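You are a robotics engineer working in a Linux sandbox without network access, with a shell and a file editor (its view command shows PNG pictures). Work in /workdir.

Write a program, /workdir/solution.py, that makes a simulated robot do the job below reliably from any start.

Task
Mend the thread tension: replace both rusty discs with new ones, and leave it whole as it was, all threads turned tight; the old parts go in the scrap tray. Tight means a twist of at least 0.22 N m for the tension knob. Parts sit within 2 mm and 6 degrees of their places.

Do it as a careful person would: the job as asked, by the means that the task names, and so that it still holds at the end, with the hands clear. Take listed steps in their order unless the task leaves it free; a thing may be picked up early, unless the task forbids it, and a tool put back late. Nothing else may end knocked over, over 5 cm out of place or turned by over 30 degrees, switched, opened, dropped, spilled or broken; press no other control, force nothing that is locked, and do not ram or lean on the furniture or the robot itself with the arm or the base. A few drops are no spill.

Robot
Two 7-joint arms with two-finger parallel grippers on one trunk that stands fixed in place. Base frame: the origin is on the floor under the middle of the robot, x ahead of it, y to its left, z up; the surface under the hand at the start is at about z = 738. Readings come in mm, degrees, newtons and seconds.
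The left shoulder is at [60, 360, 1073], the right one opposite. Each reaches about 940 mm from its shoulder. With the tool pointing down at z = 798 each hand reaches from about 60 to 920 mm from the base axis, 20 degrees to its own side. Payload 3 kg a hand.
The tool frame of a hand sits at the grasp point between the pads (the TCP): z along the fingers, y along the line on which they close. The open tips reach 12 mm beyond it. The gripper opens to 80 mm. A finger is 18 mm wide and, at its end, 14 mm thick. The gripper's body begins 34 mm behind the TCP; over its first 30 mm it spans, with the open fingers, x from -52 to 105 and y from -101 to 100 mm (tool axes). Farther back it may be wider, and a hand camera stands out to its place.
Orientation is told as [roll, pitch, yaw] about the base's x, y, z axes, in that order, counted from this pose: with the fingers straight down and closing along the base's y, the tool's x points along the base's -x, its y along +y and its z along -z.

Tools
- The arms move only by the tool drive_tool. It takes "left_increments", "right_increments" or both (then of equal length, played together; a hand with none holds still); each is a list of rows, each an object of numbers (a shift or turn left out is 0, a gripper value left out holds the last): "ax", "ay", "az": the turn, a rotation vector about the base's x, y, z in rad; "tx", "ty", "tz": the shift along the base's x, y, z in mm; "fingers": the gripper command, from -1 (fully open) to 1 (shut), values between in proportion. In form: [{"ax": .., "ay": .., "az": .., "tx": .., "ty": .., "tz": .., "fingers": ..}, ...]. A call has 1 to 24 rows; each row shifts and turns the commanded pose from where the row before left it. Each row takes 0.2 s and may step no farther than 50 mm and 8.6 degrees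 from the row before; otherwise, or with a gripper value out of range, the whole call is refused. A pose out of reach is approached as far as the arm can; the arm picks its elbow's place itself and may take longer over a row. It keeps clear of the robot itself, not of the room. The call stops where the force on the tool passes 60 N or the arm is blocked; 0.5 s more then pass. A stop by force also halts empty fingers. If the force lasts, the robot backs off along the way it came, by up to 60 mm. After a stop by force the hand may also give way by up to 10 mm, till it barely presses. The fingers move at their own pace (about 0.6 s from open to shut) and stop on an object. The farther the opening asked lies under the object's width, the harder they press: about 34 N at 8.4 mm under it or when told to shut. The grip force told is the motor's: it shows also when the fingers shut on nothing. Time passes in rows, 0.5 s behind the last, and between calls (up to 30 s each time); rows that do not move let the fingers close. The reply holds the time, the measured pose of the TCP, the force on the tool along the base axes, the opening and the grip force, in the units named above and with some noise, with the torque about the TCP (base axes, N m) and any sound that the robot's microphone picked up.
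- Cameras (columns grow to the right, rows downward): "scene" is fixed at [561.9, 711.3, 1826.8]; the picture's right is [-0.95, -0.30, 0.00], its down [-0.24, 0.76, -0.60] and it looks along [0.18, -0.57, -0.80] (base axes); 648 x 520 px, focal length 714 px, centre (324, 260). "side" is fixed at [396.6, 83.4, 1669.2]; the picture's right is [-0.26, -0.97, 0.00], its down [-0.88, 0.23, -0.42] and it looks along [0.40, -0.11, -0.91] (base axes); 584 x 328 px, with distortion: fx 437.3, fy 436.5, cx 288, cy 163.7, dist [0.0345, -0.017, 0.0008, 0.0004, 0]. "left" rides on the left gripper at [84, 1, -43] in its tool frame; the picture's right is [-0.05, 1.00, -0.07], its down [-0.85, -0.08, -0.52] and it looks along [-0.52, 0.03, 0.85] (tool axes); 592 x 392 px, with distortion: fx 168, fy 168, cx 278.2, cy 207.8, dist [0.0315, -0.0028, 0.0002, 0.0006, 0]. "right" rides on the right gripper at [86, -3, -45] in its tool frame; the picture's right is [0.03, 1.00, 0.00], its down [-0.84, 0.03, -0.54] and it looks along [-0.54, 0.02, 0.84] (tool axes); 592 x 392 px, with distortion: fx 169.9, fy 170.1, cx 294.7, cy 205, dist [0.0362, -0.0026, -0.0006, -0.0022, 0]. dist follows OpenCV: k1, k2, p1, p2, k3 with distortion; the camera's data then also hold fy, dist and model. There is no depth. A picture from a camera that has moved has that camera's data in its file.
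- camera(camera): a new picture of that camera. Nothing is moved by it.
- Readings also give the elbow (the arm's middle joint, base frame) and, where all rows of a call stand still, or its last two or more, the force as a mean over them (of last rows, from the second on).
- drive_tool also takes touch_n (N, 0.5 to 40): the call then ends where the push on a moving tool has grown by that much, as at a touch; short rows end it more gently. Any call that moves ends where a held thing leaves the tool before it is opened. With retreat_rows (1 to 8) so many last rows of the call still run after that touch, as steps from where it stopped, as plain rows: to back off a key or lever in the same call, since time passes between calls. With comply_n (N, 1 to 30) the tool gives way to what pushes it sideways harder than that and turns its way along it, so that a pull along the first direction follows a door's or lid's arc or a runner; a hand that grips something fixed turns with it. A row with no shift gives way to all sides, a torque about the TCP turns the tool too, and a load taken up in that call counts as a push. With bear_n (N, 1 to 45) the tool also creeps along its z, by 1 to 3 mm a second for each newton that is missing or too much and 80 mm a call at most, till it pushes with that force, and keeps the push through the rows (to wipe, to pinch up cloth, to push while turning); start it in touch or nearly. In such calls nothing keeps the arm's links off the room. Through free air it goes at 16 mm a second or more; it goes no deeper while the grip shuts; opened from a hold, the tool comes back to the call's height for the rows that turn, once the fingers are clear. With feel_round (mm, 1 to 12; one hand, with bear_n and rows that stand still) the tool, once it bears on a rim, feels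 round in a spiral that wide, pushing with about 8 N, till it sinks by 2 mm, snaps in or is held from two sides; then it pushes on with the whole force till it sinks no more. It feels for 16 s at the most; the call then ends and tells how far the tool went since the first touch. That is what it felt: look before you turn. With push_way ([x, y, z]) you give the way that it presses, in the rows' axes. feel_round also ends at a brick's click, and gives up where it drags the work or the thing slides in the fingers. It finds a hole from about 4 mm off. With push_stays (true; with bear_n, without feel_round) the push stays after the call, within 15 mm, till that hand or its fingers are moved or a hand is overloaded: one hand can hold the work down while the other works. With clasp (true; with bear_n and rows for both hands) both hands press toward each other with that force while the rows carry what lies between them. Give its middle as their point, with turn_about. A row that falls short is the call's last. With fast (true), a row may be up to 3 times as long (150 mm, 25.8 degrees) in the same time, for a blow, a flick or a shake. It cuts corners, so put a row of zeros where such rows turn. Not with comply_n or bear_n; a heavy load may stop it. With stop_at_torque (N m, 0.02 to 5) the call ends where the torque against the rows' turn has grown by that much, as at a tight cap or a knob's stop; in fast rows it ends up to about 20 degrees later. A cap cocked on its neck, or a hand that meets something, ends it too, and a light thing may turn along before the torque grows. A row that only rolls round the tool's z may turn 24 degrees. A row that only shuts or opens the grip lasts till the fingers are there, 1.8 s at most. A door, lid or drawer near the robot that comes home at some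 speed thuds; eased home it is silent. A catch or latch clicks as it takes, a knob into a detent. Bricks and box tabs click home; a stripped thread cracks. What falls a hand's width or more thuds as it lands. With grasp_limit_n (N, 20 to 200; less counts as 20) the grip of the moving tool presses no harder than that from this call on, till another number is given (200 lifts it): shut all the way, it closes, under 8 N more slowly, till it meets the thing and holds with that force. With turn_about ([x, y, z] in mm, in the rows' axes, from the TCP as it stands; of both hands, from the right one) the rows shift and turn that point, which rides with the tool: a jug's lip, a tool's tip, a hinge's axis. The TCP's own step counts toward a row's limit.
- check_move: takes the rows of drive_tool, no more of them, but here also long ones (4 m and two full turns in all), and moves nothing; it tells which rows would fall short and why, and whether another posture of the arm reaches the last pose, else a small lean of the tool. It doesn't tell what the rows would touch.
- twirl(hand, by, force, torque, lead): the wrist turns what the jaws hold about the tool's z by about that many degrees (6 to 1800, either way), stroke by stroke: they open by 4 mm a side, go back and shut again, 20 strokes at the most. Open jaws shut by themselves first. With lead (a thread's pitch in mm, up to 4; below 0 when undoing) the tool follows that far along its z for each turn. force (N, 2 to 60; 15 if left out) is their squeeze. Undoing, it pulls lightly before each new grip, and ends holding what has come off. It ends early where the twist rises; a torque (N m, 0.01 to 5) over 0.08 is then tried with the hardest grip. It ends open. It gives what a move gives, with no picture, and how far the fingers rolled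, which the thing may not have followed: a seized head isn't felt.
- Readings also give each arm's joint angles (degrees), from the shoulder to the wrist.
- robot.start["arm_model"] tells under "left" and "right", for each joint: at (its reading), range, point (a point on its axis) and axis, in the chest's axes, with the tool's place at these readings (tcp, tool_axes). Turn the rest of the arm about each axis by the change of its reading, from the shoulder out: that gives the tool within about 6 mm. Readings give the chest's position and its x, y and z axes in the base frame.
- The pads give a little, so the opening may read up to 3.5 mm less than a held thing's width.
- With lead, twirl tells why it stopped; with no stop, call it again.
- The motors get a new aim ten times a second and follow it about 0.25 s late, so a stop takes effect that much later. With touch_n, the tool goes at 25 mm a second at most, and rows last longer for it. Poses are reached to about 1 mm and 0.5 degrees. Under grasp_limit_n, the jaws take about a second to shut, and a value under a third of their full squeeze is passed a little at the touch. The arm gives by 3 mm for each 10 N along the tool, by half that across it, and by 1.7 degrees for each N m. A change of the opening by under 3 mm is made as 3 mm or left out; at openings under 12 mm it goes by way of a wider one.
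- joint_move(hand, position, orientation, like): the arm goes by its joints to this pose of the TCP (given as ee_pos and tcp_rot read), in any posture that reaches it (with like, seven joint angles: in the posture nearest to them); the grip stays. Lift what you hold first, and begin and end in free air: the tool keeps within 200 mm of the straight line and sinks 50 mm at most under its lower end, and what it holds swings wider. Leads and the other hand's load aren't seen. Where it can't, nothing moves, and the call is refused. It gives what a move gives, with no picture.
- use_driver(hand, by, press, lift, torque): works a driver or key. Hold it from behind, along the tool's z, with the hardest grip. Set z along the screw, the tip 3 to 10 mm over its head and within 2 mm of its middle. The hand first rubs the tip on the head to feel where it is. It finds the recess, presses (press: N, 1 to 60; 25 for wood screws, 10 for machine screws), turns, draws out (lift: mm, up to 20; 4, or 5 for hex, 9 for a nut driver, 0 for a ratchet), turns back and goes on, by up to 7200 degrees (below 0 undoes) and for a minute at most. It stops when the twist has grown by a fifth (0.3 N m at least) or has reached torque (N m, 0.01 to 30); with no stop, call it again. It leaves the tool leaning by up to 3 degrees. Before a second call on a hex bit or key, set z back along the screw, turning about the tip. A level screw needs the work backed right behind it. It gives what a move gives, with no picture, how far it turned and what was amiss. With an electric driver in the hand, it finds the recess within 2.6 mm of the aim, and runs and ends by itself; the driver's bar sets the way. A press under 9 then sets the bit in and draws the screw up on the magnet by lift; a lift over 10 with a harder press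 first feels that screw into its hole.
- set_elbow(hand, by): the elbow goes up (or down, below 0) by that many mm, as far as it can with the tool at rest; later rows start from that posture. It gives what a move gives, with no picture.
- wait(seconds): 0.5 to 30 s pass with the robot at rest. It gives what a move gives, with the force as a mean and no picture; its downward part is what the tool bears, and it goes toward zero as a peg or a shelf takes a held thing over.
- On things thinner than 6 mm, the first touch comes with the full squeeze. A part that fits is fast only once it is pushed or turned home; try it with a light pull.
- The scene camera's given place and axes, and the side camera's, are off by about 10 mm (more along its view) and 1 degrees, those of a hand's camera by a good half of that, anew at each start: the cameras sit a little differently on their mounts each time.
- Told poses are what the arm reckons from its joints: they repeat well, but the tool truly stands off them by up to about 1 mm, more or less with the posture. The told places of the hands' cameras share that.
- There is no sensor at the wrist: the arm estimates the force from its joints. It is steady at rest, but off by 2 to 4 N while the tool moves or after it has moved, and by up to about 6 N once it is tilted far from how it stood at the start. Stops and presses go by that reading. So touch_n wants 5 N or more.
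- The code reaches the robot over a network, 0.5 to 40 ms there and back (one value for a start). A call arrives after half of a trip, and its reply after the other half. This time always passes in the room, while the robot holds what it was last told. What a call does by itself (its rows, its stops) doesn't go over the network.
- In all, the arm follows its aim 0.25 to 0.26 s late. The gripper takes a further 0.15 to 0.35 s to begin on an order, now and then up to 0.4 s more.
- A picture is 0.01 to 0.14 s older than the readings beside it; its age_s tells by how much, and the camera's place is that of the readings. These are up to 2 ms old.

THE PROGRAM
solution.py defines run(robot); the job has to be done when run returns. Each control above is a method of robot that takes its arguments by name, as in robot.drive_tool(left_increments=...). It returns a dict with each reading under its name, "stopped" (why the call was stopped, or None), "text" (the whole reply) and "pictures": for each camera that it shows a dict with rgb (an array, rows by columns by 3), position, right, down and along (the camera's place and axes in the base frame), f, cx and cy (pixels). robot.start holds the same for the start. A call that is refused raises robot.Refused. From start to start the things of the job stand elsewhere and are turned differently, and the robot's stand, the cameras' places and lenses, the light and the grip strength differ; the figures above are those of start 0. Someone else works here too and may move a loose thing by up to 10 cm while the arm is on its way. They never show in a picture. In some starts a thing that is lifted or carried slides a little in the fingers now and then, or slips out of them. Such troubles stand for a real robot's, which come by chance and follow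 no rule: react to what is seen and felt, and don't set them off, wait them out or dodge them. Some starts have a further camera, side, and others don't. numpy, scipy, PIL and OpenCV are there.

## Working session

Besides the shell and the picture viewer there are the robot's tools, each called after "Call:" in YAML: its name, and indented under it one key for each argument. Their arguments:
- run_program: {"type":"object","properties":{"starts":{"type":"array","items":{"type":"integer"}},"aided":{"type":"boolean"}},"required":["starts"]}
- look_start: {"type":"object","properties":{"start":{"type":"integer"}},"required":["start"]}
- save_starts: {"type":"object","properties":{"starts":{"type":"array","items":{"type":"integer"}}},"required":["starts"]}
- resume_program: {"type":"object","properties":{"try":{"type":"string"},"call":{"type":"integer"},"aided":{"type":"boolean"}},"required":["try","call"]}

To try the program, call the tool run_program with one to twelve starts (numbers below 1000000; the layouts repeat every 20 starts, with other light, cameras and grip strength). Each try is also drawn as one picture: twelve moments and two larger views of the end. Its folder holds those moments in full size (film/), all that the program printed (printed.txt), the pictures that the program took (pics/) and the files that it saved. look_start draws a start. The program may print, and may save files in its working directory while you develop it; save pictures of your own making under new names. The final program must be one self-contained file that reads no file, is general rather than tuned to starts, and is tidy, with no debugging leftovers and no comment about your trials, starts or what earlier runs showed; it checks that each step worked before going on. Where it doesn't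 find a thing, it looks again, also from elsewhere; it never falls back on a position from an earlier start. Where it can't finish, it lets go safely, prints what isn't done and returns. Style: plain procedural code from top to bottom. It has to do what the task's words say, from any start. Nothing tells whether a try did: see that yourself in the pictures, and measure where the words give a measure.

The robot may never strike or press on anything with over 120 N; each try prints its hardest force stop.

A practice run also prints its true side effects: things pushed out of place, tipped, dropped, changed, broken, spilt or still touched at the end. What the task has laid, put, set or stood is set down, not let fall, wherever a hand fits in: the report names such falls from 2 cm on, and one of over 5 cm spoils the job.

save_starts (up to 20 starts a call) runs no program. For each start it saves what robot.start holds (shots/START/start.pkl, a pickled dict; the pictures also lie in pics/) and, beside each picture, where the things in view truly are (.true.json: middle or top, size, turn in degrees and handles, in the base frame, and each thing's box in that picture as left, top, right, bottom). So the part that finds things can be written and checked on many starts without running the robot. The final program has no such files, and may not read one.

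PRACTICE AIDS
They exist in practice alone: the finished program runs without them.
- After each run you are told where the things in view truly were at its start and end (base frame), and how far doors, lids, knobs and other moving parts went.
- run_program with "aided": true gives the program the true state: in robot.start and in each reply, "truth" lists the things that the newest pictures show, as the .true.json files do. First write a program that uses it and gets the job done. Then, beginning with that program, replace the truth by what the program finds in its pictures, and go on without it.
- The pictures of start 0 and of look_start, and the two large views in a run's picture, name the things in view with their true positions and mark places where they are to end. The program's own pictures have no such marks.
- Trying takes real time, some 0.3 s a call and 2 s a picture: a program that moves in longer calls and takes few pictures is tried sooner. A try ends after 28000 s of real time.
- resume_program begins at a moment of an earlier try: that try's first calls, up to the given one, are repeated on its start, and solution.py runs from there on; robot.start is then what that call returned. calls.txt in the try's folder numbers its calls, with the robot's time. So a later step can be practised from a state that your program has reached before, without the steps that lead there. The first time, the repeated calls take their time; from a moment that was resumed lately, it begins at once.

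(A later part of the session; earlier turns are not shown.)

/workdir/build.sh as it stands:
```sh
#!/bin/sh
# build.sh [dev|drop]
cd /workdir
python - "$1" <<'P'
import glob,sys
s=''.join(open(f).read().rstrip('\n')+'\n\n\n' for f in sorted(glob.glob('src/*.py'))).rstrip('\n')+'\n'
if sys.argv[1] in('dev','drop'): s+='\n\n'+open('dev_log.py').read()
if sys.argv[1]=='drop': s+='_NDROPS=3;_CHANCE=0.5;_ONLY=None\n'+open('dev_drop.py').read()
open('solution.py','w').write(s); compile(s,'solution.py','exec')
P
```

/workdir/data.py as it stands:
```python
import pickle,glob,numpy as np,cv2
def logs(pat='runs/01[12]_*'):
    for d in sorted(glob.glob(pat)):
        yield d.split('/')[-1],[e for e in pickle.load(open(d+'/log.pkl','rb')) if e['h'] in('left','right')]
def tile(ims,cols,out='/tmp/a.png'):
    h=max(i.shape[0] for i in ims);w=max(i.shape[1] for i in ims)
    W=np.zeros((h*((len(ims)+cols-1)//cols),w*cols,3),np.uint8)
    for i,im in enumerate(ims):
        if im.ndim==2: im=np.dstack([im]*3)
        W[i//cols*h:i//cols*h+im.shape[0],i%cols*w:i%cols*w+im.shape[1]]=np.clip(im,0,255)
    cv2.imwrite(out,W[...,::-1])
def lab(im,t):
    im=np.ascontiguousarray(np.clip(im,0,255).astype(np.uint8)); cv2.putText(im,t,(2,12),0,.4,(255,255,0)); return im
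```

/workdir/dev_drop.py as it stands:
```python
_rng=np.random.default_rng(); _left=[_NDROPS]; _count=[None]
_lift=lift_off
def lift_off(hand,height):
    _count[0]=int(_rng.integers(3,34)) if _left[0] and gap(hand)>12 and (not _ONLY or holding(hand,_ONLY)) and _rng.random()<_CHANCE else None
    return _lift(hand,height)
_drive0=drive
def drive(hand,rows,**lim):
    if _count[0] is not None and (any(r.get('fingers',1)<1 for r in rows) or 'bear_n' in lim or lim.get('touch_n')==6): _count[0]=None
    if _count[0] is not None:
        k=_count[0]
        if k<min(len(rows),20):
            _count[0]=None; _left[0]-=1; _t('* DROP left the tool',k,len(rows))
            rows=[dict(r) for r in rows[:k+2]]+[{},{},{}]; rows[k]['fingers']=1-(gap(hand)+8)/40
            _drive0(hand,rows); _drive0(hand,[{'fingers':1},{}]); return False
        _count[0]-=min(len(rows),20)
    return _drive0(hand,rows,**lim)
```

Call:
run_program:
  starts: [127,128,129,130,131,132,133,134,40317,81242,555553,907708]

```text
start 127: the program ran to its end; ended at 675 s after 411 calls; force stops 0; side effects: none; picture: runs/035_start127/film.png
truly, at the start (base frame, mm): tension disc middle [723.0, 149.0, 757.0], turned -57.0 degrees; tension disc middle [697.0, 216.0, 757.0], turned 120.0 degrees; spring cup middle [742.0, -100.0, 809.0], turned -91.0 degrees; tension spring middle [742.0, -100.0, 822.0], turned -91.0 degrees; tension knob middle [742.0, -100.0, 848.0], turned -118.0 degrees; rusty disc middle [742.0, -100.0, 798.0], turned -91.0 degrees; rusty disc middle [742.0, -100.0, 802.0], turned -91.0 degrees; scrap tray top [626.0, -251.0, 738.0], turned 52.0 degrees; scrap tray middle [626.0, -251.0, 747.0], turned 52.0 degrees
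truly, at the end (base frame, mm): tension disc middle [742.0, -100.0, 802.0], turned -58.0 degrees; tension disc middle [742.0, -100.0, 798.0], turned 122.0 degrees; spring cup middle [742.0, -100.0, 809.0], turned -92.0 degrees; tension spring middle [742.0, -100.0, 822.0], turned -93.0 degrees; tension knob middle [742.0, -100.0, 847.0], turned -179.0 degrees; rusty disc middle [630.0, -254.0, 740.0], turned -92.0 degrees; rusty disc middle [630.0, -254.0, 745.0], turned -90.0 degrees; scrap tray top [627.0, -251.0, 738.0], turned 52.0 degrees; scrap tray middle [627.0, -251.0, 747.0], turned 52.0 degrees

start 128: the program ran to its end; ended at 779 s after 475 calls; force stops 0; side effects: none; picture: runs/035_start128/film.png
truly, at the start (base frame, mm): tension disc middle [803.0, -116.0, 770.0], turned -132.0 degrees; tension disc middle [781.0, -186.0, 770.0], turned 68.0 degrees; spring cup middle [721.0, 28.0, 822.0], turned -79.0 degrees; tension spring middle [721.0, 28.0, 835.0], turned -79.0 degrees; tension knob middle [721.0, 28.0, 860.0], turned -79.0 degrees; rusty disc middle [721.0, 28.0, 811.0], turned -79.0 degrees; rusty disc middle [721.0, 28.0, 815.0], turned -79.0 degrees; scrap tray top [739.0, 283.0, 751.0], turned -56.0 degrees; peg board middle [792.0, -151.0, 762.0], turned -107.0 degrees; scrap tray middle [739.0, 283.0, 759.0], turned -56.0 degrees
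truly, at the end (base frame, mm): tension disc middle [722.0, 28.0, 815.0], turned -133.0 degrees; tension disc middle [722.0, 28.0, 811.0], turned 68.0 degrees; spring cup middle [722.0, 28.0, 822.0], turned -79.0 degrees; tension spring middle [722.0, 28.0, 835.0], turned -79.0 degrees; tension knob middle [721.0, 28.0, 860.0], turned -62.0 degrees; rusty disc middle [745.0, 282.0, 753.0], turned -79.0 degrees; rusty disc middle [745.0, 282.0, 757.0], turned -79.0 degrees; scrap tray top [740.0, 282.0, 751.0], turned -56.0 degrees

start 129: the program ran to its end; ended at 743 s after 443 calls; force stops 0; side effects: none; picture: runs/035_start129/film.png
truly, at the start (base frame, mm): tension disc middle [654.0, 55.0, 761.0], turned 68.0 degrees; tension disc middle [629.0, -9.0, 761.0], turned 82.0 degrees; spring cup middle [714.0, 165.0, 810.0], turned -78.0 degrees; tension spring middle [714.0, 165.0, 823.0], turned -78.0 degrees; tension knob middle [714.0, 165.0, 847.0], turned -36.0 degrees; rusty disc middle [714.0, 165.0, 800.0], turned -78.0 degrees; rusty disc middle [714.0, 165.0, 804.0], turned -78.0 degrees; scrap tray top [600.0, 322.0, 743.0], turned -104.0 degrees; scrap tray middle [600.0, 322.0, 751.0], turned -104.0 degrees; peg board middle [641.0, 23.0, 753.0], turned -111.0 degrees
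truly, at the end (base frame, mm): tension disc middle [715.0, 164.0, 804.0], turned 67.0 degrees; tension disc middle [715.0, 164.0, 800.0], turned 82.0 degrees; spring cup middle [715.0, 165.0, 810.0], turned -78.0 degrees; tension spring middle [715.0, 165.0, 822.0], turned -79.0 degrees; tension knob middle [714.0, 165.0, 846.0], turned -128.0 degrees; rusty disc middle [602.0, 323.0, 745.0], turned -79.0 degrees; rusty disc middle [603.0, 323.0, 749.0], turned -78.0 degrees; scrap tray top [601.0, 322.0, 743.0], turned -104.0 degrees; scrap tray middle [601.0, 322.0, 751.0], turned -104.0 degrees

start 130: the program ran to its end; ended at 659 s after 404 calls; force stops 1, the hardest at 60 N; side effects: none; picture: runs/035_start130/film.png
truly, at the start (base frame, mm): tension disc middle [824.0, -113.0, 771.0], turned -81.0 degrees; tension disc middle [826.0, -181.0, 771.0], turned -97.0 degrees; spring cup middle [748.0, 55.0, 821.0], turned -79.0 degrees; tension spring middle [748.0, 55.0, 833.0], turned -79.0 degrees; tension knob middle [748.0, 55.0, 858.0], turned 55.0 degrees; rusty disc middle [748.0, 55.0, 810.0], turned -79.0 degrees; rusty disc middle [748.0, 55.0, 814.0], turned -79.0 degrees; scrap tray top [654.0, 241.0, 753.0], turned -65.0 degrees; scrap tray middle [654.0, 241.0, 762.0], turned -65.0 degrees; peg board middle [825.0, -147.0, 763.0], turned -89.0 degrees; leaflet middle [969.0, 93.0, 890.0], turned -79.0 degrees
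truly, at the end (base frame, mm): tension disc middle [748.0, 55.0, 810.0], turned -82.0 degrees; tension disc middle [748.0, 55.0, 814.0], turned -98.0 degrees; spring cup middle [748.0, 56.0, 821.0], turned -76.0 degrees; tension spring middle [748.0, 56.0, 833.0], turned -77.0 degrees; tension knob middle [748.0, 55.0, 857.0], turned -97.0 degrees; rusty disc middle [660.0, 241.0, 755.0], turned -79.0 degrees; rusty disc middle [660.0, 241.0, 759.0], turned -80.0 degrees; scrap tray top [656.0, 240.0, 753.0], turned -65.0 degrees; scrap tray middle [656.0, 240.0, 762.0], turned -65.0 degrees

start 131: the program ran to its end; ended at 913 s after 519 calls; force stops 0; side effects: none; picture: runs/035_start131/film.png
truly, at the start (base frame, mm): tension disc middle [792.0, -107.0, 761.0], turned 67.0 degrees; tension disc middle [773.0, -179.0, 761.0], turned 73.0 degrees; spring cup middle [783.0, 101.0, 814.0], turned -86.0 degrees; tension spring middle [783.0, 101.0, 828.0], turned -86.0 degrees; tension knob middle [783.0, 101.0, 854.0], turned -86.0 degrees; rusty disc middle [783.0, 101.0, 803.0], turned -86.0 degrees; rusty disc middle [783.0, 101.0, 807.0], turned -86.0 degrees; scrap tray top [652.0, 355.0, 741.0], turned -81.0 degrees; scrap tray middle [652.0, 355.0, 749.0], turned -81.0 degrees
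truly, at the end (base frame, mm): tension disc middle [783.0, 101.0, 803.0], turned 67.0 degrees; tension disc middle [779.0, -82.0, 750.0], turned 67.0 degrees; spring cup middle [601.0, 101.0, 742.0], turned -81.0 degrees; tension spring middle [601.0, 102.0, 755.0], turned -89.0 degrees; tension knob middle [639.0, 175.0, 754.0], turned -157.0 degrees; rusty disc middle [657.0, 355.0, 747.0], turned -84.0 degrees; scrap tray top [654.0, 355.0, 741.0], turned -81.0 degrees; scrap tray middle [654.0, 355.0, 749.0], turned -81.0 degrees
Stopped: the disc could not be picked up
Not done: the tension is not whole and tight with two new discs.

start 132: the program ran to its end; ended at 707 s after 444 calls; force stops 0; side effects: none; picture: runs/035_start132/film.png
truly, at the start (base frame, mm): tension disc middle [582.0, -275.0, 756.0], turned -78.0 degrees; tension disc middle [610.0, -338.0, 756.0], turned 131.0 degrees; spring cup middle [659.0, -77.0, 805.0], turned -94.0 degrees; tension spring middle [659.0, -77.0, 817.0], turned -94.0 degrees; tension knob middle [659.0, -77.0, 842.0], turned -48.0 degrees; rusty disc middle [659.0, -77.0, 795.0], turned -94.0 degrees; rusty disc middle [659.0, -77.0, 799.0], turned -94.0 degrees; scrap tray top [610.0, 115.0, 738.0], turned -132.0 degrees; scrap tray middle [610.0, 115.0, 746.0], turned -132.0 degrees; peg board middle [596.0, -307.0, 748.0], turned -66.0 degrees; leaflet middle [833.0, -22.0, 864.0], turned -93.0 degrees
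truly, at the end (base frame, mm): tension disc middle [659.0, -76.0, 795.0], turned -80.0 degrees; tension disc middle [659.0, -76.0, 799.0], turned 130.0 degrees; spring cup middle [659.0, -77.0, 805.0], turned -96.0 degrees; tension spring middle [659.0, -77.0, 817.0], turned -95.0 degrees; tension knob middle [659.0, -77.0, 841.0], turned 150.0 degrees; rusty disc middle [615.0, 114.0, 740.0], turned -95.0 degrees; rusty disc middle [614.0, 113.0, 744.0], turned -94.0 degrees; scrap tray top [610.0, 115.0, 738.0], turned -132.0 degrees; peg board middle [596.0, -307.0, 748.0], turned -66.0 degrees

start 133: the program ran to its end; ended at 721 s after 429 calls; force stops 0; side effects: none; picture: runs/035_start133/film.png
truly, at the start (base frame, mm): tension disc middle [770.0, -170.0, 759.0], turned -79.0 degrees; tension disc middle [762.0, -237.0, 759.0], turned -99.0 degrees; spring cup middle [767.0, -58.0, 808.0], turned -92.0 degrees; tension spring middle [767.0, -58.0, 821.0], turned -92.0 degrees; tension knob middle [767.0, -58.0, 844.0], turned -92.0 degrees; rusty disc middle [767.0, -58.0, 798.0], turned -92.0 degrees; rusty disc middle [767.0, -58.0, 802.0], turned -92.0 degrees; scrap tray top [655.0, 173.0, 742.0], turned -65.0 degrees; scrap tray middle [655.0, 173.0, 750.0], turned -65.0 degrees; peg board middle [766.0, -203.0, 751.0], turned -97.0 degrees
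truly, at the end (base frame, mm): tension disc middle [768.0, -57.0, 798.0], turned -80.0 degrees; tension disc middle [768.0, -58.0, 802.0], turned -100.0 degrees; spring cup middle [768.0, -58.0, 808.0], turned -92.0 degrees; tension spring middle [768.0, -58.0, 821.0], turned -92.0 degrees; tension knob middle [767.0, -58.0, 844.0], turned -130.0 degrees; rusty disc middle [663.0, 171.0, 744.0], turned -92.0 degrees; rusty disc middle [663.0, 171.0, 747.0], turned -92.0 degrees; scrap tray top [655.0, 175.0, 742.0], turned -65.0 degrees

start 134: the program ran to its end; ended at 733 s after 448 calls; force stops 0; side effects: none; picture: runs/035_start134/film.png
truly, at the start (base frame, mm): tension disc middle [590.0, -239.0, 761.0], turned -129.0 degrees; tension disc middle [556.0, -301.0, 761.0], turned 86.0 degrees; spring cup middle [616.0, 23.0, 813.0], turned -89.0 degrees; tension spring middle [616.0, 23.0, 825.0], turned -89.0 degrees; tension knob middle [616.0, 23.0, 852.0], turned 58.0 degrees; rusty disc middle [616.0, 23.0, 802.0], turned -89.0 degrees; rusty disc middle [616.0, 23.0, 806.0], turned -89.0 degrees; scrap tray top [481.0, 229.0, 742.0], turned -58.0 degrees; scrap tray middle [481.0, 229.0, 751.0], turned -58.0 degrees; leaflet middle [821.0, -75.0, 881.0], turned -81.0 degrees; peg board middle [573.0, -270.0, 753.0], turned -118.0 degrees
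truly, at the end (base frame, mm): tension disc middle [616.0, 22.0, 802.0], turned -130.0 degrees; tension disc middle [616.0, 22.0, 806.0], turned 84.0 degrees; spring cup middle [616.0, 22.0, 812.0], turned -90.0 degrees; tension spring middle [616.0, 22.0, 825.0], turned -89.0 degrees; tension knob middle [616.0, 23.0, 850.0], turned 160.0 degrees; rusty disc middle [484.0, 228.0, 745.0], turned -89.0 degrees; rusty disc middle [484.0, 228.0, 749.0], turned -89.0 degrees; scrap tray top [482.0, 230.0, 742.0], turned -58.0 degrees; scrap tray middle [482.0, 230.0, 751.0], turned -58.0 degrees; peg board middle [573.0, -272.0, 753.0], turned -118.0 degrees

start 40317: the program ran to its end; ended at 811 s after 521 calls; force stops 0; side effects: none; picture: runs/035_start40317/film.png
truly, at the start (base frame, mm): tension disc middle [674.0, -162.0, 761.0], turned 63.0 degrees; tension disc middle [633.0, -222.0, 761.0], turned 82.0 degrees; spring cup middle [672.0, -31.0, 814.0], turned -97.0 degrees; tension spring middle [672.0, -31.0, 827.0], turned -97.0 degrees; tension knob middle [672.0, -31.0, 853.0], turned -50.0 degrees; rusty disc middle [672.0, -31.0, 803.0], turned -97.0 degrees; rusty disc middle [672.0, -31.0, 807.0], turned -97.0 degrees; scrap tray top [753.0, 173.0, 742.0], turned -46.0 degrees; peg board middle [654.0, -192.0, 752.0], turned -124.0 degrees; leaflet middle [897.0, -153.0, 869.0], turned -83.0 degrees; scrap tray middle [753.0, 173.0, 750.0], turned -46.0 degrees
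truly, at the end (base frame, mm): tension disc middle [672.0, -30.0, 807.0], turned 64.0 degrees; tension disc middle [672.0, -31.0, 803.0], turned 82.0 degrees; spring cup middle [672.0, -30.0, 813.0], turned -98.0 degrees; tension spring middle [672.0, -30.0, 826.0], turned -98.0 degrees; tension knob middle [672.0, -31.0, 852.0], turned -108.0 degrees; rusty disc middle [751.0, 173.0, 744.0], turned -97.0 degrees; rusty disc middle [755.0, 173.0, 748.0], turned -95.0 degrees; scrap tray top [754.0, 173.0, 742.0], turned -46.0 degrees

start 81242: the program ran to its end; ended at 691 s after 428 calls; force stops 0; side effects: none; picture: runs/035_start81242/film.png
truly, at the start (base frame, mm): tension disc middle [789.0, -115.0, 752.0], turned 79.0 degrees; tension disc middle [771.0, -179.0, 752.0], turned 79.0 degrees; spring cup middle [713.0, 101.0, 800.0], turned -83.0 degrees; tension spring middle [713.0, 101.0, 812.0], turned -83.0 degrees; tension knob middle [713.0, 101.0, 836.0], turned -13.0 degrees; rusty disc middle [713.0, 101.0, 790.0], turned -83.0 degrees; rusty disc middle [713.0, 101.0, 794.0], turned -83.0 degrees; scrap tray top [683.0, 275.0, 735.0], turned -53.0 degrees; peg board middle [780.0, -148.0, 744.0], turned -106.0 degrees
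truly, at the end (base frame, mm): tension disc middle [713.0, 101.0, 794.0], turned 78.0 degrees; tension disc middle [713.0, 100.0, 790.0], turned 75.0 degrees; spring cup middle [713.0, 101.0, 800.0], turned -78.0 degrees; tension spring middle [713.0, 101.0, 812.0], turned -82.0 degrees; tension knob middle [713.0, 101.0, 835.0], turned 5.0 degrees; rusty disc middle [686.0, 274.0, 737.0], turned -84.0 degrees; rusty disc middle [688.0, 274.0, 741.0], turned -84.0 degrees; scrap tray top [684.0, 275.0, 735.0], turned -53.0 degrees; scrap tray middle [684.0, 275.0, 743.0], turned -53.0 degrees

start 555553: the program ran to its end; ended at 697 s after 426 calls; force stops 0; side effects: none; picture: runs/035_start555553/film.png
truly, at the start (base frame, mm): tension disc middle [770.0, -170.0, 759.0], turned -79.0 degrees; tension disc middle [762.0, -237.0, 759.0], turned -99.0 degrees; spring cup middle [767.0, -58.0, 808.0], turned -92.0 degrees; tension spring middle [767.0, -58.0, 821.0], turned -92.0 degrees; tension knob middle [767.0, -58.0, 844.0], turned -92.0 degrees; rusty disc middle [767.0, -58.0, 798.0], turned -92.0 degrees; rusty disc middle [767.0, -58.0, 802.0], turned -92.0 degrees; scrap tray top [655.0, 173.0, 742.0], turned -65.0 degrees; scrap tray middle [655.0, 173.0, 750.0], turned -65.0 degrees; peg board middle [766.0, -203.0, 751.0], turned -97.0 degrees
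truly, at the end (base frame, mm): tension disc middle [768.0, -58.0, 798.0], turned -80.0 degrees; tension disc middle [768.0, -57.0, 802.0], turned -99.0 degrees; spring cup middle [767.0, -58.0, 808.0], turned -92.0 degrees; tension spring middle [768.0, -57.0, 821.0], turned -91.0 degrees; tension knob middle [767.0, -58.0, 844.0], turned -103.0 degrees; rusty disc middle [662.0, 172.0, 744.0], turned -93.0 degrees; rusty disc middle [662.0, 171.0, 747.0], turned -98.0 degrees; scrap tray top [655.0, 173.0, 742.0], turned -65.0 degrees

start 907708: the program ran to its end; ended at 754 s after 465 calls; force stops 0; side effects: none; picture: runs/035_start907708/film.png
truly, at the start (base frame, mm): tension disc middle [803.0, -117.0, 770.0], turned -132.0 degrees; tension disc middle [781.0, -186.0, 770.0], turned 68.0 degrees; spring cup middle [721.0, 28.0, 822.0], turned -79.0 degrees; tension spring middle [721.0, 28.0, 835.0], turned -79.0 degrees; tension knob middle [721.0, 28.0, 860.0], turned -79.0 degrees; rusty disc middle [721.0, 28.0, 811.0], turned -79.0 degrees; rusty disc middle [721.0, 28.0, 815.0], turned -79.0 degrees; scrap tray top [739.0, 283.0, 751.0], turned -56.0 degrees; scrap tray middle [739.0, 283.0, 759.0], turned -56.0 degrees; leaflet middle [952.0, 1.0, 884.0], turned -81.0 degrees; peg board middle [792.0, -152.0, 762.0], turned -107.0 degrees
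truly, at the end (base frame, mm): tension disc middle [722.0, 28.0, 811.0], turned -133.0 degrees; tension disc middle [721.0, 27.0, 815.0], turned 67.0 degrees; spring cup middle [722.0, 28.0, 822.0], turned -77.0 degrees; tension spring middle [722.0, 28.0, 835.0], turned -77.0 degrees; tension knob middle [721.0, 28.0, 860.0], turned -46.0 degrees; rusty disc middle [744.0, 281.0, 753.0], turned -79.0 degrees; rusty disc middle [740.0, 281.0, 757.0], turned -79.0 degrees; scrap tray top [740.0, 283.0, 751.0], turned -56.0 degrees
```

View /workdir/runs/035_start131/film.png

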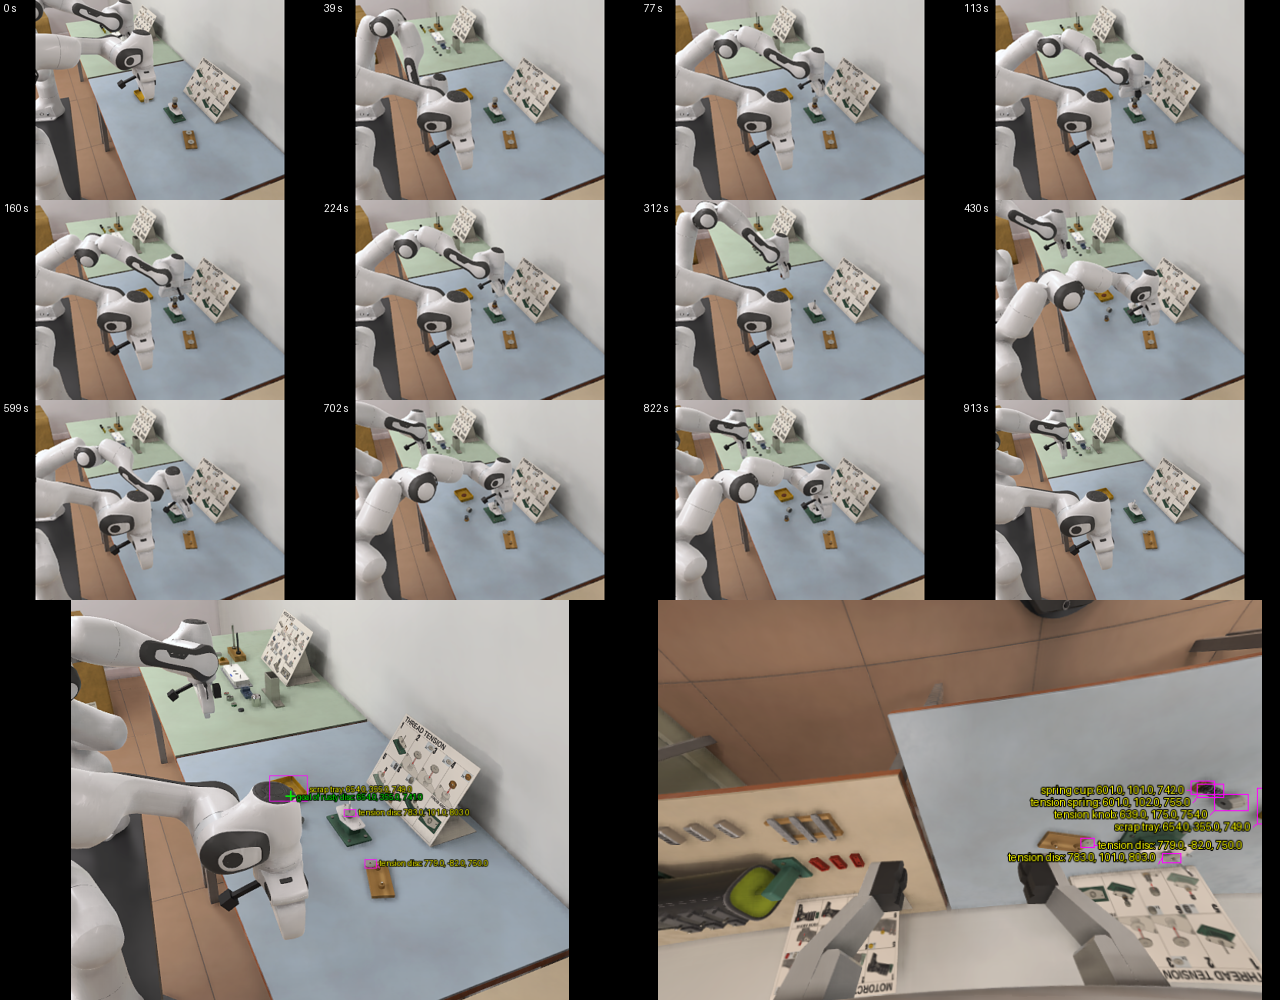

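```bash
cd /workdir && ls runs/035_start131/pics | grep png | tr '\n' ' '; echo; head -3 runs/035_start131/calls.txt | cut -c1-300; grep -n -i "stop\|force" runs/035_start130/calls.txt | cut -c1-200 | head -20; cat mont.py; cat dev_log.py; cat rep.py
```

```text
000_left.png 000_right.png 000_scene.png 000_side.png 008_left.png 011_left.png 016_right.png 022_right.png 034_left.png 037_left.png 049_right.png 052_right.png 058_left.png 187_left.png 213_left.png 230_left.png 233_left.png 235_left.png 237_left.png 239_left.png 243_right.png 248_right.png 251_right.png 254_right.png 288_right.png 292_right.png 315_right.png 321_left.png 336_right.png 343_left.png 355_right.png 361_left.png 373_right.png 380_left.png 392_right.png 399_left.png 411_right.png 418_left.png 429_right.png 437_left.png 449_right.png 456_left.png 467_right.png 475_left.png 485_right.png 492_left.png 503_right.png 509_left.png 524_right.png 530_left.png 541_right.png 550_left.png 560_right.png 566_left.png 
1 1.3 s drive_tool
2 3.6 s drive_tool
3 5.7 s drive_tool
import sys
from PIL import Image, ImageDraw
# mont.py out cols scale x0,y0,x1,y1 files...
out,cols,sc,box=sys.argv[1:5]; fs=sys.argv[5:]; cols=int(cols); sc=float(sc)
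ims=[]
for f in fs:
    im=Image.open(f).convert('RGB')
    if box!='-': im=im.crop(tuple(map(int,box.split(','))))
    im=im.resize((int(im.width*sc),int(im.height*sc)),Image.BICUBIC)
    ImageDraw.Draw(im).text((3,3),'/'.join(f.split('/')[-3:]),fill=(255,255,0))
    ims.append(im)
w=max(i.width for i in ims);h=max(i.height for i in ims)
W=Image.new('RGB',(w*cols,h*((len(ims)+cols-1)//cols)))
for i,im in enumerate(ims): W.paste(im,(i%cols*w,i//cols*h))
W.save(out)


# ===================== development only
import pickle as _pk, sys as _sys, traceback as _tb, types as _ty
_LOG=[]; _TR=open('trace.txt','w'); _truth=[]
np.set_printoptions(precision=1,suppress=True,linewidth=250,legacy='1.25')
def _t(*a): print(now.get('time'),*a,file=_TR,flush=True)
def _who():
    f=_sys._getframe(2); o=[]
    while f:
        n=f.f_code.co_name
        if n in globals() and n not in('drive','move','run','mend','look') and n[0]!='_': o.append(n)
        f=f.f_back
    return '<'.join(o[:3])
def _short(x):
    if isinstance(x,dict): return '{view}' if 'rays' in x else '{'+' '.join(f'{k}:{_short(v)}' for k,v in x.items() if k!='outline')+'}'
    if isinstance(x,(list,tuple)): return '('+', '.join(map(_short,x))+')'
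    if isinstance(x,float): return '%.2f'%x
    return str(x).replace('\n','')
def _wrap(n):
    f=globals()[n]
    def _g(*a,**k):
        r=f(*a,**k); _t('*',n,_short(a),'->',_short(r)); return r
    globals()[n]=_g
for _n in 'plan_grip tighten probe find_stack find_parts search pick_up fetch on_stud thread_on set_aside screw_on lift_off calibrate free_spot unscrew'.split():
    if _n in globals(): _wrap(_n)
_run=run
def _hook(kw): pass
def run(robot):
    def _drive(**kw):
        _hook(kw)
        r=robot.drive_tool(**kw); h='left' if 'left_increments' in kw else 'right'
        ex=[l[:110] for l in r['text'].split('\n') if not l.startswith(('left_','right_','time','chest','taken','stops so')) and 'joints allow' not in l and 'as much as was asked' not in l and not l.startswith('stopped')]+(['STOP',r['stopped'][:70]] if r['stopped'] else [])
        p=np.array(r[h+'_ee_pos']); print(r['time'],' ',h[0],_who(),len(kw[h+'_increments']),p-[0,0,table[h]],'e',p-aim[h]['point'],r[h+'_tcp_rot'],'F',r[h+'_force'],'Tz',r[h+'_torque'][2],'g',r[h+'_finger_gap'],*ex,file=_TR,flush=True)
        return r
    def _cam(camera):
        r=robot.camera(camera=camera); _truth[:]=r.get('truth',[])
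        _LOG.append(dict(tag=_who(),h=camera,pic=r['pictures'][camera],truth=r.get('truth',[]),now={k:v for k,v in now.items() if k.startswith(('left','right','time'))},eye=dict(eye),table=dict(table),stud=dict(stud),job=_pk.loads(_pk.dumps({k:v for k,v in job.items() if k not in('cells','bare')}))))
        _t('# pic',len(_LOG)-1,camera,_who(),*[f"{t['name'][-6:].replace(' ','_')}{[int(v) for v in t['centre']]}{t['tilt'] or ''}".replace(' ','') for t in _truth if 'centre' in t and t['name']!='leaflet'])
        return r
    try: _run(_ty.SimpleNamespace(start=robot.start,drive_tool=_drive,camera=_cam,wait=robot.wait,Refused=robot.Refused,joint_move=robot.joint_move,check_move=robot.check_move))
    except Exception: print(_tb.format_exc()[-700:])
    finally: _pk.dump(_LOG,open('log.pkl','wb')); _t('* end',_short({k:v for k,v in job.items() if k in('scale','knob top')}),_short(eye),_short(table),_short(stud))
import glob,re,sys,collections
for f in sorted(glob.glob(sys.argv[1]+'/trace.txt')):
    s=open(f).read(); L=s.split('\n')
    p=[float(x) for x in re.findall(r'\* probe \(\w+\) -> ([\d.]+)',s)]
    tz=[float(x) for x in re.findall(r'turn_a_little.* Tz (\S+)',s)]
    print(f.split('/')[1][9:],'P',' '.join('%.0f'%(x/p[0]*113.7) for x in p[1:-1]),'%.1f'%(p[-1]-p[0]) if p else '','| T',len(tz),*['%.1f'%t for t in tz[-5:]])
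    c=collections.Counter()
    for l in L:
        if 'left the tool' in l: c['SLIP@'+l.split()[0]+l.split()[2]]+=1
        elif 'heard' in l: c['heard@'+l.split()[0]+l.split()[2]+re.search(r'heard: \w+',l)[0][6:]]+=1
        elif 'STOP' in l and not re.search(r' (touch_down|probe|screw_on)<',l): c['stop:'+l.split()[2]]+=1
        if re.search(r'\* pick_up.*None$',l): c['missed']+=1
        if re.search(r'\* thread_on.*False',l): c['nohole']+=1
        if re.search(r'\* on_stud.*False',l): c['feel']+=1
        m=re.search(r'\* search \((\w+),.*-> \{',l)
        if m: c['s_'+m[1]]+=1
    for k,n in(('s_disc',2),('s_cup',1),('s_knob',1)): c[k]-=n
    if +c: print('     ',dict(+c))
```

```bash
cd /workdir && ./build.sh dev && python mont.py /tmp/m.png 3 0.9 - $(for n in 248_right 251_right 254_right 288_right 292_right 315_right 321_left 336_right 343_left; do echo runs/035_start131/pics/$n.png; done)
```

```text
(no output)
```

Call:
run_program:
  starts: [131,130]
  aided: true

```text
start 131: the program ran to its end; ended at 740 s after 434 calls; force stops 0; side effects: none; picture: runs/036_start131/film.png
truly, at the start (base frame, mm): tension disc middle [792.0, -107.0, 761.0], turned 67.0 degrees; tension disc middle [773.0, -179.0, 761.0], turned 73.0 degrees; spring cup middle [783.0, 101.0, 814.0], turned -86.0 degrees; tension spring middle [783.0, 101.0, 828.0], turned -86.0 degrees; tension knob middle [783.0, 101.0, 854.0], turned -86.0 degrees; rusty disc middle [783.0, 101.0, 803.0], turned -86.0 degrees; rusty disc middle [783.0, 101.0, 807.0], turned -86.0 degrees; scrap tray top [652.0, 355.0, 741.0], turned -81.0 degrees; scrap tray middle [652.0, 355.0, 749.0], turned -81.0 degrees
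truly, at the end (base frame, mm): tension disc middle [783.0, 100.0, 803.0], turned 67.0 degrees; tension disc middle [783.0, 101.0, 807.0], turned 73.0 degrees; spring cup middle [783.0, 100.0, 814.0], turned -85.0 degrees; tension spring middle [783.0, 100.0, 828.0], turned -85.0 degrees; tension knob middle [783.0, 101.0, 854.0], turned -139.0 degrees; rusty disc middle [655.0, 355.0, 743.0], turned -85.0 degrees; rusty disc middle [656.0, 355.0, 747.0], turned -85.0 degrees; scrap tray top [652.0, 355.0, 741.0], turned -81.0 degrees; scrap tray middle [652.0, 355.0, 749.0], turned -81.0 degrees

start 130: the program ran to its end; ended at 662 s after 409 calls; force stops 0; side effects: none; picture: runs/036_start130/film.png
truly, at the start (base frame, mm): tension disc middle [824.0, -113.0, 771.0], turned -81.0 degrees; tension disc middle [826.0, -181.0, 771.0], turned -97.0 degrees; spring cup middle [748.0, 55.0, 821.0], turned -79.0 degrees; tension spring middle [748.0, 55.0, 833.0], turned -79.0 degrees; tension knob middle [748.0, 55.0, 858.0], turned 55.0 degrees; rusty disc middle [748.0, 55.0, 810.0], turned -79.0 degrees; rusty disc middle [748.0, 55.0, 814.0], turned -79.0 degrees; scrap tray top [654.0, 241.0, 753.0], turned -65.0 degrees; scrap tray middle [654.0, 241.0, 762.0], turned -65.0 degrees; peg board middle [825.0, -147.0, 763.0], turned -89.0 degrees; leaflet middle [969.0, 93.0, 890.0], turned -79.0 degrees
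truly, at the end (base frame, mm): tension disc middle [748.0, 55.0, 810.0], turned -82.0 degrees; tension disc middle [748.0, 55.0, 814.0], turned -98.0 degrees; spring cup middle [748.0, 55.0, 821.0], turned -79.0 degrees; tension spring middle [748.0, 55.0, 833.0], turned -78.0 degrees; tension knob middle [748.0, 55.0, 857.0], turned -86.0 degrees; rusty disc middle [660.0, 241.0, 755.0], turned -79.0 degrees; rusty disc middle [661.0, 241.0, 759.0], turned -80.0 degrees; scrap tray top [656.0, 240.0, 753.0], turned -65.0 degrees; scrap tray middle [656.0, 240.0, 762.0], turned -65.0 degrees
```

View /tmp/m.png

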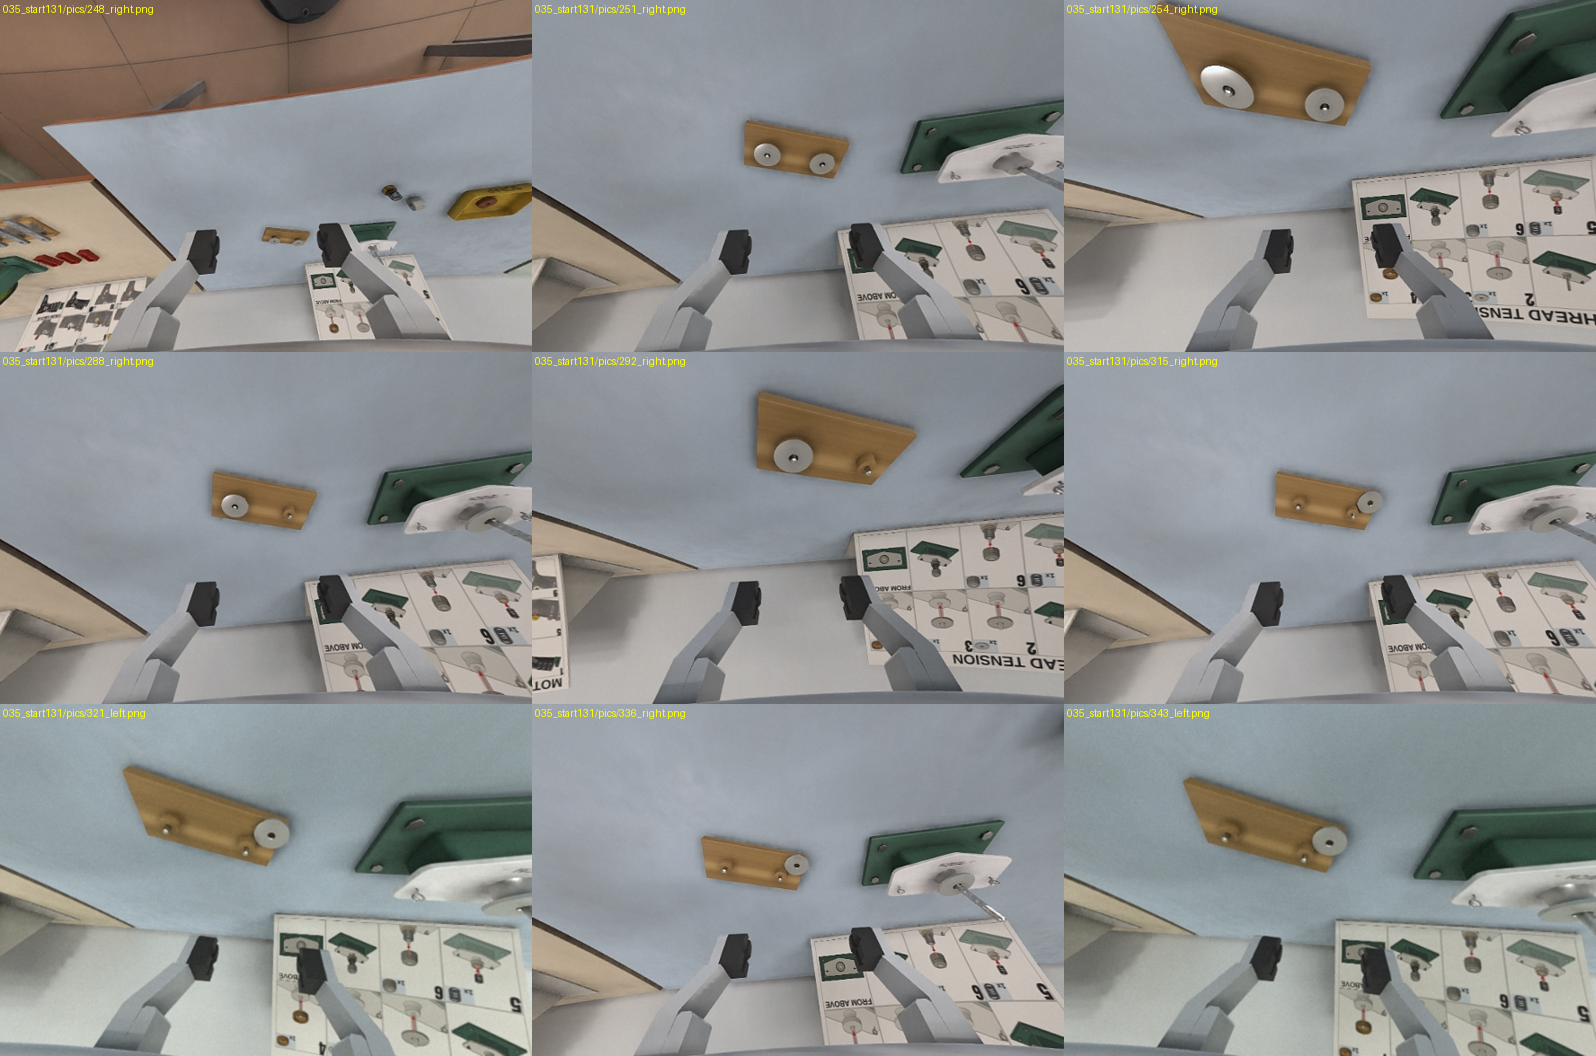

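```bash
cd /workdir && cat dev_drop.py; cat off.py; for f in runs/0{22,23,26,29,33}_*/trace.txt; do grep -B2 "left the tool" $f | cut -c1-125 | sed "s|^|$(echo $f | cut -c15-17) |"; done
```

```text
_rng=np.random.default_rng(); _left=[_NDROPS]; _count=[None]
_lift=lift_off
def lift_off(hand,height):
    _count[0]=int(_rng.integers(3,34)) if _left[0] and gap(hand)>12 and (not _ONLY or holding(hand,_ONLY)) and _rng.random()<_CHANCE else None
    return _lift(hand,height)
_drive0=drive
def drive(hand,rows,**lim):
    if _count[0] is not None and (any(r.get('fingers',1)<1 for r in rows) or 'bear_n' in lim or lim.get('touch_n')==6): _count[0]=None
    if _count[0] is not None:
        k=_count[0]
        if k<min(len(rows),20):
            _count[0]=None; _left[0]-=1; _t('* DROP left the tool',k,len(rows))
            rows=[dict(r) for r in rows[:k+2]]+[{},{},{}]; rows[k]['fingers']=1-(gap(hand)+8)/40
            _drive0(hand,rows); _drive0(hand,[{'fingers':1},{}]); return False
        _count[0]-=min(len(rows),20)
    return _drive0(hand,rows,**lim)
# offline harness: run the program's perception on logged pictures
from data import *
import types,sys
G={}
def load():
    exec(''.join(open(f).read() for f in sorted(glob.glob('src/*.py'))),G); return types.SimpleNamespace(**G)
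P=load()
def T(e,n): return [t for t in e['truth'] if t['name']==n and 'centre' in t]
def view(e):
    G['bot']=types.SimpleNamespace(camera=lambda camera:{'pictures':{camera:e['pic']}}); P.now.update(e['now']); return P.look(e['h'])
COL=dict(bare=(60,60,90),steel=(255,255,255),green=(0,255,0),brown=(200,130,0),rust=(255,0,0),dark=(255,0,255))
def paint(v):
    im=np.zeros(v['bare'].shape+(3,),np.uint8)
    for k,c in COL.items(): im[v[k]]=c
    return im
np.set_printoptions(precision=1,suppress=True,linewidth=200)
66/ 184.3   l set_fingers<set_aside<take_off_knob 3 [723.8  12.2 149.7] e [-0.1  0.3  0.4] [0.0, 0.0, 90.3] F [2.0, -1.3, -1.5] T
66/ 184.3 * free_spot ([543.9  91.8], 60) -> [545.  90.]
66/ 186.2   l travel<carry<set_aside 12 [618.3  57.8 149.8] e [ 73.3 -32.2   0.5] [0.0, -0.4, 36.8] F [2.0, -1.7, 0.2] Tz -0.09 g
84/ 465.4 * fetch (knob, {left:90 right:0}) -> (right, [ -0.    0.  -16.9])
84/ 467.1   r travel<carry<fit 6 [603.3 -14.8 151. ] e [-0.7  0.1  0.2] [0.0, -0.2, 0.0] F [-0.6, 0.6, -0.8] Tz -0.02 g 27.9
84/ 468.2   r travel<carry<fit 10 [659.7 -40.4 151. ] e [-125.5   55.6    0.2] [-0.1, 0.1, 0.0] F [-0.2, -0.1, 1.2] Tz -0.02 g 0.
85/ 239.8   r take_off_discs<take_apart 17 [ 664.3 -106.4   65.4] e [ 0.3 -0.9  0.2] [-0.2, -30.2, 0.3] F [1.2, -0.2, 0.3] Tz 0.0
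85/ 241.3   r set_fingers<take_off_discs<take_apart 3 [ 664.3 -106.3   65.5] e [ 0.3 -0.8  0.3] [-0.2, -30.2, 0.3] F [1.8, 0.1, 0
85/ 243.6   r lift_off<take_off_discs<take_apart 17 [ 663.9 -105.8  101.6] e [ -0.1  -0.3 -45.5] [-0.1, -30.2, 0.2] F [0.2, 0.5, 
87/ 206.4   r lift_off<take_off_cup<take_apart 16 [ 741.2 -100.5  159.9] e [-0.4 -0.2  0.6] [0.0, -0.2, 0.1] F [1.7, 0.1, -0.4] T
87/ 206.4 * lift_off (right, 159.34) -> True
87/ 206.8   r set_fingers<set_aside<take_off_cup 3 [ 741.2 -100.4  160. ] e [-0.4 -0.1  0.7] [0.0, -0.2, 0.1] F [1.6, 0.1, -0.6] 
87/ --
87/ 516.5 * pick_up (right, knob, {xy:[560.1 -20.4] seat:0 misfit:0.34 upright:True heading:None}, 0, 0) -> [  0.2   0.  -16.6]
87/ 516.5 * fetch (knob, {left:90 right:0}) -> (right, [  0.2   0.  -16.6])
87/ 518.7   r travel<carry<fit 7 [559.6 -20.3 158.5] e [-0.5  0.4 -0.8] [0.1, 0.0, -0.1] F [0.3, -1.3, -0.8] Tz -0.13 g 0.0 heard
99/ 185.3 * free_spot ([595. -40.], 55) -> [595. -40.]
99/ 186.2   r travel<carry<set_aside 1 [594.8 -39.9 152. ] e [-0.2  0.1  0.4] [0.2, 0.0, 0.1] F [0.1, -0.1, 3.3] Tz -0.03 g 28.2
99/ 187.9   r set_down<set_aside<take_off_knob 5 [594.7 -39.6  54.9] e [-0.3  0.4 -0.1] [-0.2, -0.2, 0.1] F [0.7, 1.0, 3.7] Tz 0.
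106 445.9 * pick_up (left, cup, {xy:[544.8   9.6] seat:0 misfit:0.17 upright:True heading:None}, 0, 0) -> [ -0.1   0.  -12.8]
106 445.9 * fetch (cup, {left:0 right:90}) -> (left, [ -0.1   0.  -12.8])
106 447.3   l travel<carry<fit 6 [544.5   9.3 120.8] e [ -0.5   0.4 -27.9] [-0.4, 0.2, -0.2] F [-1.3, 0.0, -1.2] Tz 0.04 g 0.0 ST
114 196.6 * free_spot ([435. 100.], 55) -> [435. 100.]
114 197.4   l travel<carry<set_aside 1 [434.5 100.1 160.3] e [-0.5  0.1  0.6] [0.1, -0.1, 0.4] F [-0.4, 1.8, 0.3] Tz -0.01 g 30.8
114 198.7   l set_down<set_aside<take_off_knob 6 [435.1  99.9  97.9] e [ 0.1 -0.1 42.9] [0.1, 0.0, 0.0] F [-0.7, 0.4, -0.4] Tz 0.
114 --
114 235.7   l set_fingers<set_aside<take_off_cup 3 [615.1  22.8 158. ] e [-0.6  0.4 -0.2] [0.3, -0.1, -0.2] F [-1.2, 1.8, -1.1] T
114 235.7 * free_spot ([435.7  22.4], 60) -> [435.  20.]
114 237.6   l travel<carry<set_aside 10 [487.   20.7 158.5] e [52.   0.7  0.3] [0.3, -0.3, -0.2] F [0.2, 0.4, -0.4] Tz 0.0 g 0.0 
114 --
114 499.7 * pick_up (left, spring, {xy:[487.3 -12.4] seat:0 misfit:0.39 upright:True heading:None}, 0, 0) -> [ -0.1   0.  -11.9]
114 499.7 * fetch (spring, {left:0 right:90}) -> (left, [ -0.1   0.  -11.9])
114 501.4   l travel<carry<fit 7 [487.2 -11.8 137. ] e [  0.    0.7 -21.2] [0.2, -0.2, 0.0] F [-0.5, 1.2, -0.8] Tz -0.01 g 0.0 ST
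```

```bash
cd /workdir && python - <<'P'
import difflib,re
def rd(d):
    L=[l.split() for l in open(d+'/calls.txt')]
    t=[0]+[float(l[1]) for l in L]
    return [(int(l[0]),t[i+1],round(t[i+1]-t[i],1),l[3]) for i,l in enumerate(L)]
a=rd('runs/035_start130'); b=rd('runs/036_start130')
for x in (a,b):
    print([ (c[0],c[1]) for c in x if c[3]=='camera'])
P
tail -3 runs/035_start130/calls.txt
```

```text
[(4, 5.1), (6, 6.8), (10, 12.2), (12, 14.1), (14, 15.7), (18, 19.6), (21, 21.9), (29, 33.0), (31, 34.9), (41, 50.4), (43, 52.7), (47, 60.8), (103, 159.1), (123, 199.2), (143, 243.8), (158, 275.3), (160, 276.7), (162, 278.8), (164, 281.2), (166, 284.2), (171, 291.2), (173, 294.3), (175, 297.7), (178, 300.5), (206, 354.1), (209, 356.8), (239, 407.2), (243, 410.6), (270, 452.9), (273, 455.9)]
[(4, 5.1), (6, 6.8), (10, 12.2), (14, 15.7), (17, 18.0), (21, 22.1), (23, 23.7), (31, 34.8), (33, 36.9), (43, 52.2), (45, 54.7), (51, 64.3), (109, 165.8), (130, 206.6), (151, 252.4), (166, 284.1), (168, 285.6), (170, 287.6), (172, 290.1), (174, 293.1), (178, 299.4), (180, 302.4), (182, 305.8), (185, 308.6), (214, 362.9), (217, 365.7), (245, 415.3), (248, 418.0), (278, 461.8), (281, 464.8)]
402 654.2 s drive_tool
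403 655.1 s drive_tool
404 658.6 s drive_tool
```

```bash
cd /workdir && python - <<'P'
def rd(d):
    L=[l.split() for l in open(d+'/calls.txt')]
    t=[0]+[float(l[1]) for l in L]
    return [(int(l[0]),t[i+1],round(t[i+1]-t[i],1),l[3]) for i,l in enumerate(L)]
for d in('runs/035_start130','runs/036_start130'):
    print(d); print(' '.join(('\n[%d]'%c[0] if c[3]=='camera' else '%d'%round(c[2]*10)) for c in rd(d)))
P
```

```text
runs/035_start130
13 21 17 
[4] 16 
[6] 7 24 23 
[10] 18 
[12] 16 
[14] 8 15 15 
[18] 16 7 
[21] 26 11 32 8 16 7 11 
[29] 18 
[31] 18 21 29 11 32 8 17 8 11 
[41] 23 
[43] 18 24 39 
[47] 20 32 7 19 9 19 16 23 15 27 8 13 23 7 16 27 7 13 23 16 34 8 25 23 13 35 7 21 23 7 16 34 8 22 24 15 27 17 8 13 23 7 8 15 27 17 8 15 23 15 28 17 19 11 30 
[103] 8 15 52 7 19 14 21 21 56 7 21 11 19 7 36 15 35 11 26 
[123] 8 15 53 7 17 17 19 22 53 35 7 19 13 19 20 39 15 39 29 
[143] 12 16 48 7 19 15 19 23 54 43 7 19 13 19 
[158] 14 
[160] 20 
[162] 24 
[164] 30 
[166] 8 20 35 7 
[171] 31 
[173] 34 
[175] 17 11 
[178] 9 8 24 15 15 17 26 9 21 9 10 7 31 13 13 10 39 39 54 40 7 19 14 9 33 37 8 
[206] 16 11 
[209] 9 7 7 24 15 13 17 32 7 7 7 10 21 9 9 7 30 15 13 9 39 39 8 53 35 7 18 13 23 
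[239] 14 7 13 
[243] 9 9 17 21 7 19 7 15 13 19 26 7 9 21 10 9 7 34 16 13 19 56 7 18 11 24 
[270] 18 11 
[273] 10 10 17 20 8 18 7 17 14 17 25 7 10 22 8 16 9 9 7 9 18 9 19 27 7 19 7 19 21 8 15 7 20 7 42 15 7 23 8 7 15 7 42 15 7 23 8 15 7 41 16 7 23 23 7 41 23 7 23 16 7 41 20 7 23 7 7 16 7 42 15 8 23 17 7 42 15 7 23 7 9 15 8 41 15 7 26 15 7 41 14 7 23 9 17 7 42 17 7 23 16 7 16 13 7 9 7 12 11 11 11 12 11 15 11 12 11 11 11 12 11 15 13 29 7 30 7 16 7 9 35
runs/036_start130
12 22 17 
[4] 16 
[6] 7 24 23 
[10] 20 7 7 
[14] 15 8 
[17] 8 17 15 
[21] 15 
[23] 26 11 31 7 18 7 11 
[31] 20 
[33] 18 21 29 11 32 7 16 7 11 
[43] 24 
[45] 18 24 39 7 7 
[51] 20 33 8 19 9 19 16 23 15 27 8 19 23 8 13 35 7 21 23 15 27 8 17 23 15 35 7 21 23 8 7 7 20 28 7 13 23 8 7 15 27 18 7 15 23 22 35 17 8 20 24 15 27 17 20 11 29 
[109] 8 16 52 7 18 18 21 21 7 57 7 18 11 19 7 36 15 35 11 24 
[130] 8 15 53 8 18 15 21 22 53 34 8 18 13 19 20 39 20 39 27 8 
[151] 12 15 49 7 19 15 19 23 53 45 7 21 13 19 
[166] 15 
[168] 20 
[170] 24 
[172] 30 
[174] 8 19 35 
[178] 30 
[180] 34 
[182] 16 12 
[185] 8 9 8 24 15 15 17 26 9 21 9 10 7 31 15 14 9 37 40 53 39 8 19 13 9 33 38 7 
[214] 16 12 
[217] 8 7 8 23 17 13 18 33 9 7 21 9 10 7 31 15 14 9 38 40 7 53 36 7 19 13 23 
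[245] 14 13 
[248] 9 7 7 18 20 7 18 8 15 15 19 23 8 7 9 21 8 9 7 31 18 13 19 54 8 18 12 23 7 
[278] 19 11 
[281] 11 9 18 20 8 17 7 15 13 18 25 9 23 8 16 9 9 8 9 19 9 20 26 8 18 7 20 21 7 15 8 15 7 41 18 7 23 15 8 41 15 7 24 7 15 7 42 13 7 23 7 8 15 7 45 16 7 23 8 15 7 41 16 7 23 7 15 8 41 19 7 24 15 7 41 16 7 23 15 8 42 15 7 24 7 15 7 42 13 7 23 7 16 7 41 13 8 23 7 7 12 11 11 11 12 11 17 11 12 11 11 11 12 11 11 11 12 11 11 15 11 24 32 7 19 7 9 33
```

```bash
cd /workdir && cat > solution.py <<'P'
def run(robot):
    s=robot.start
    print(s['stopped'],[l[:150] for l in s['text'].split('\n') if not l.startswith(('right_','chest','left_joint','left_elbow'))])
P
```

```text
(no output)
```

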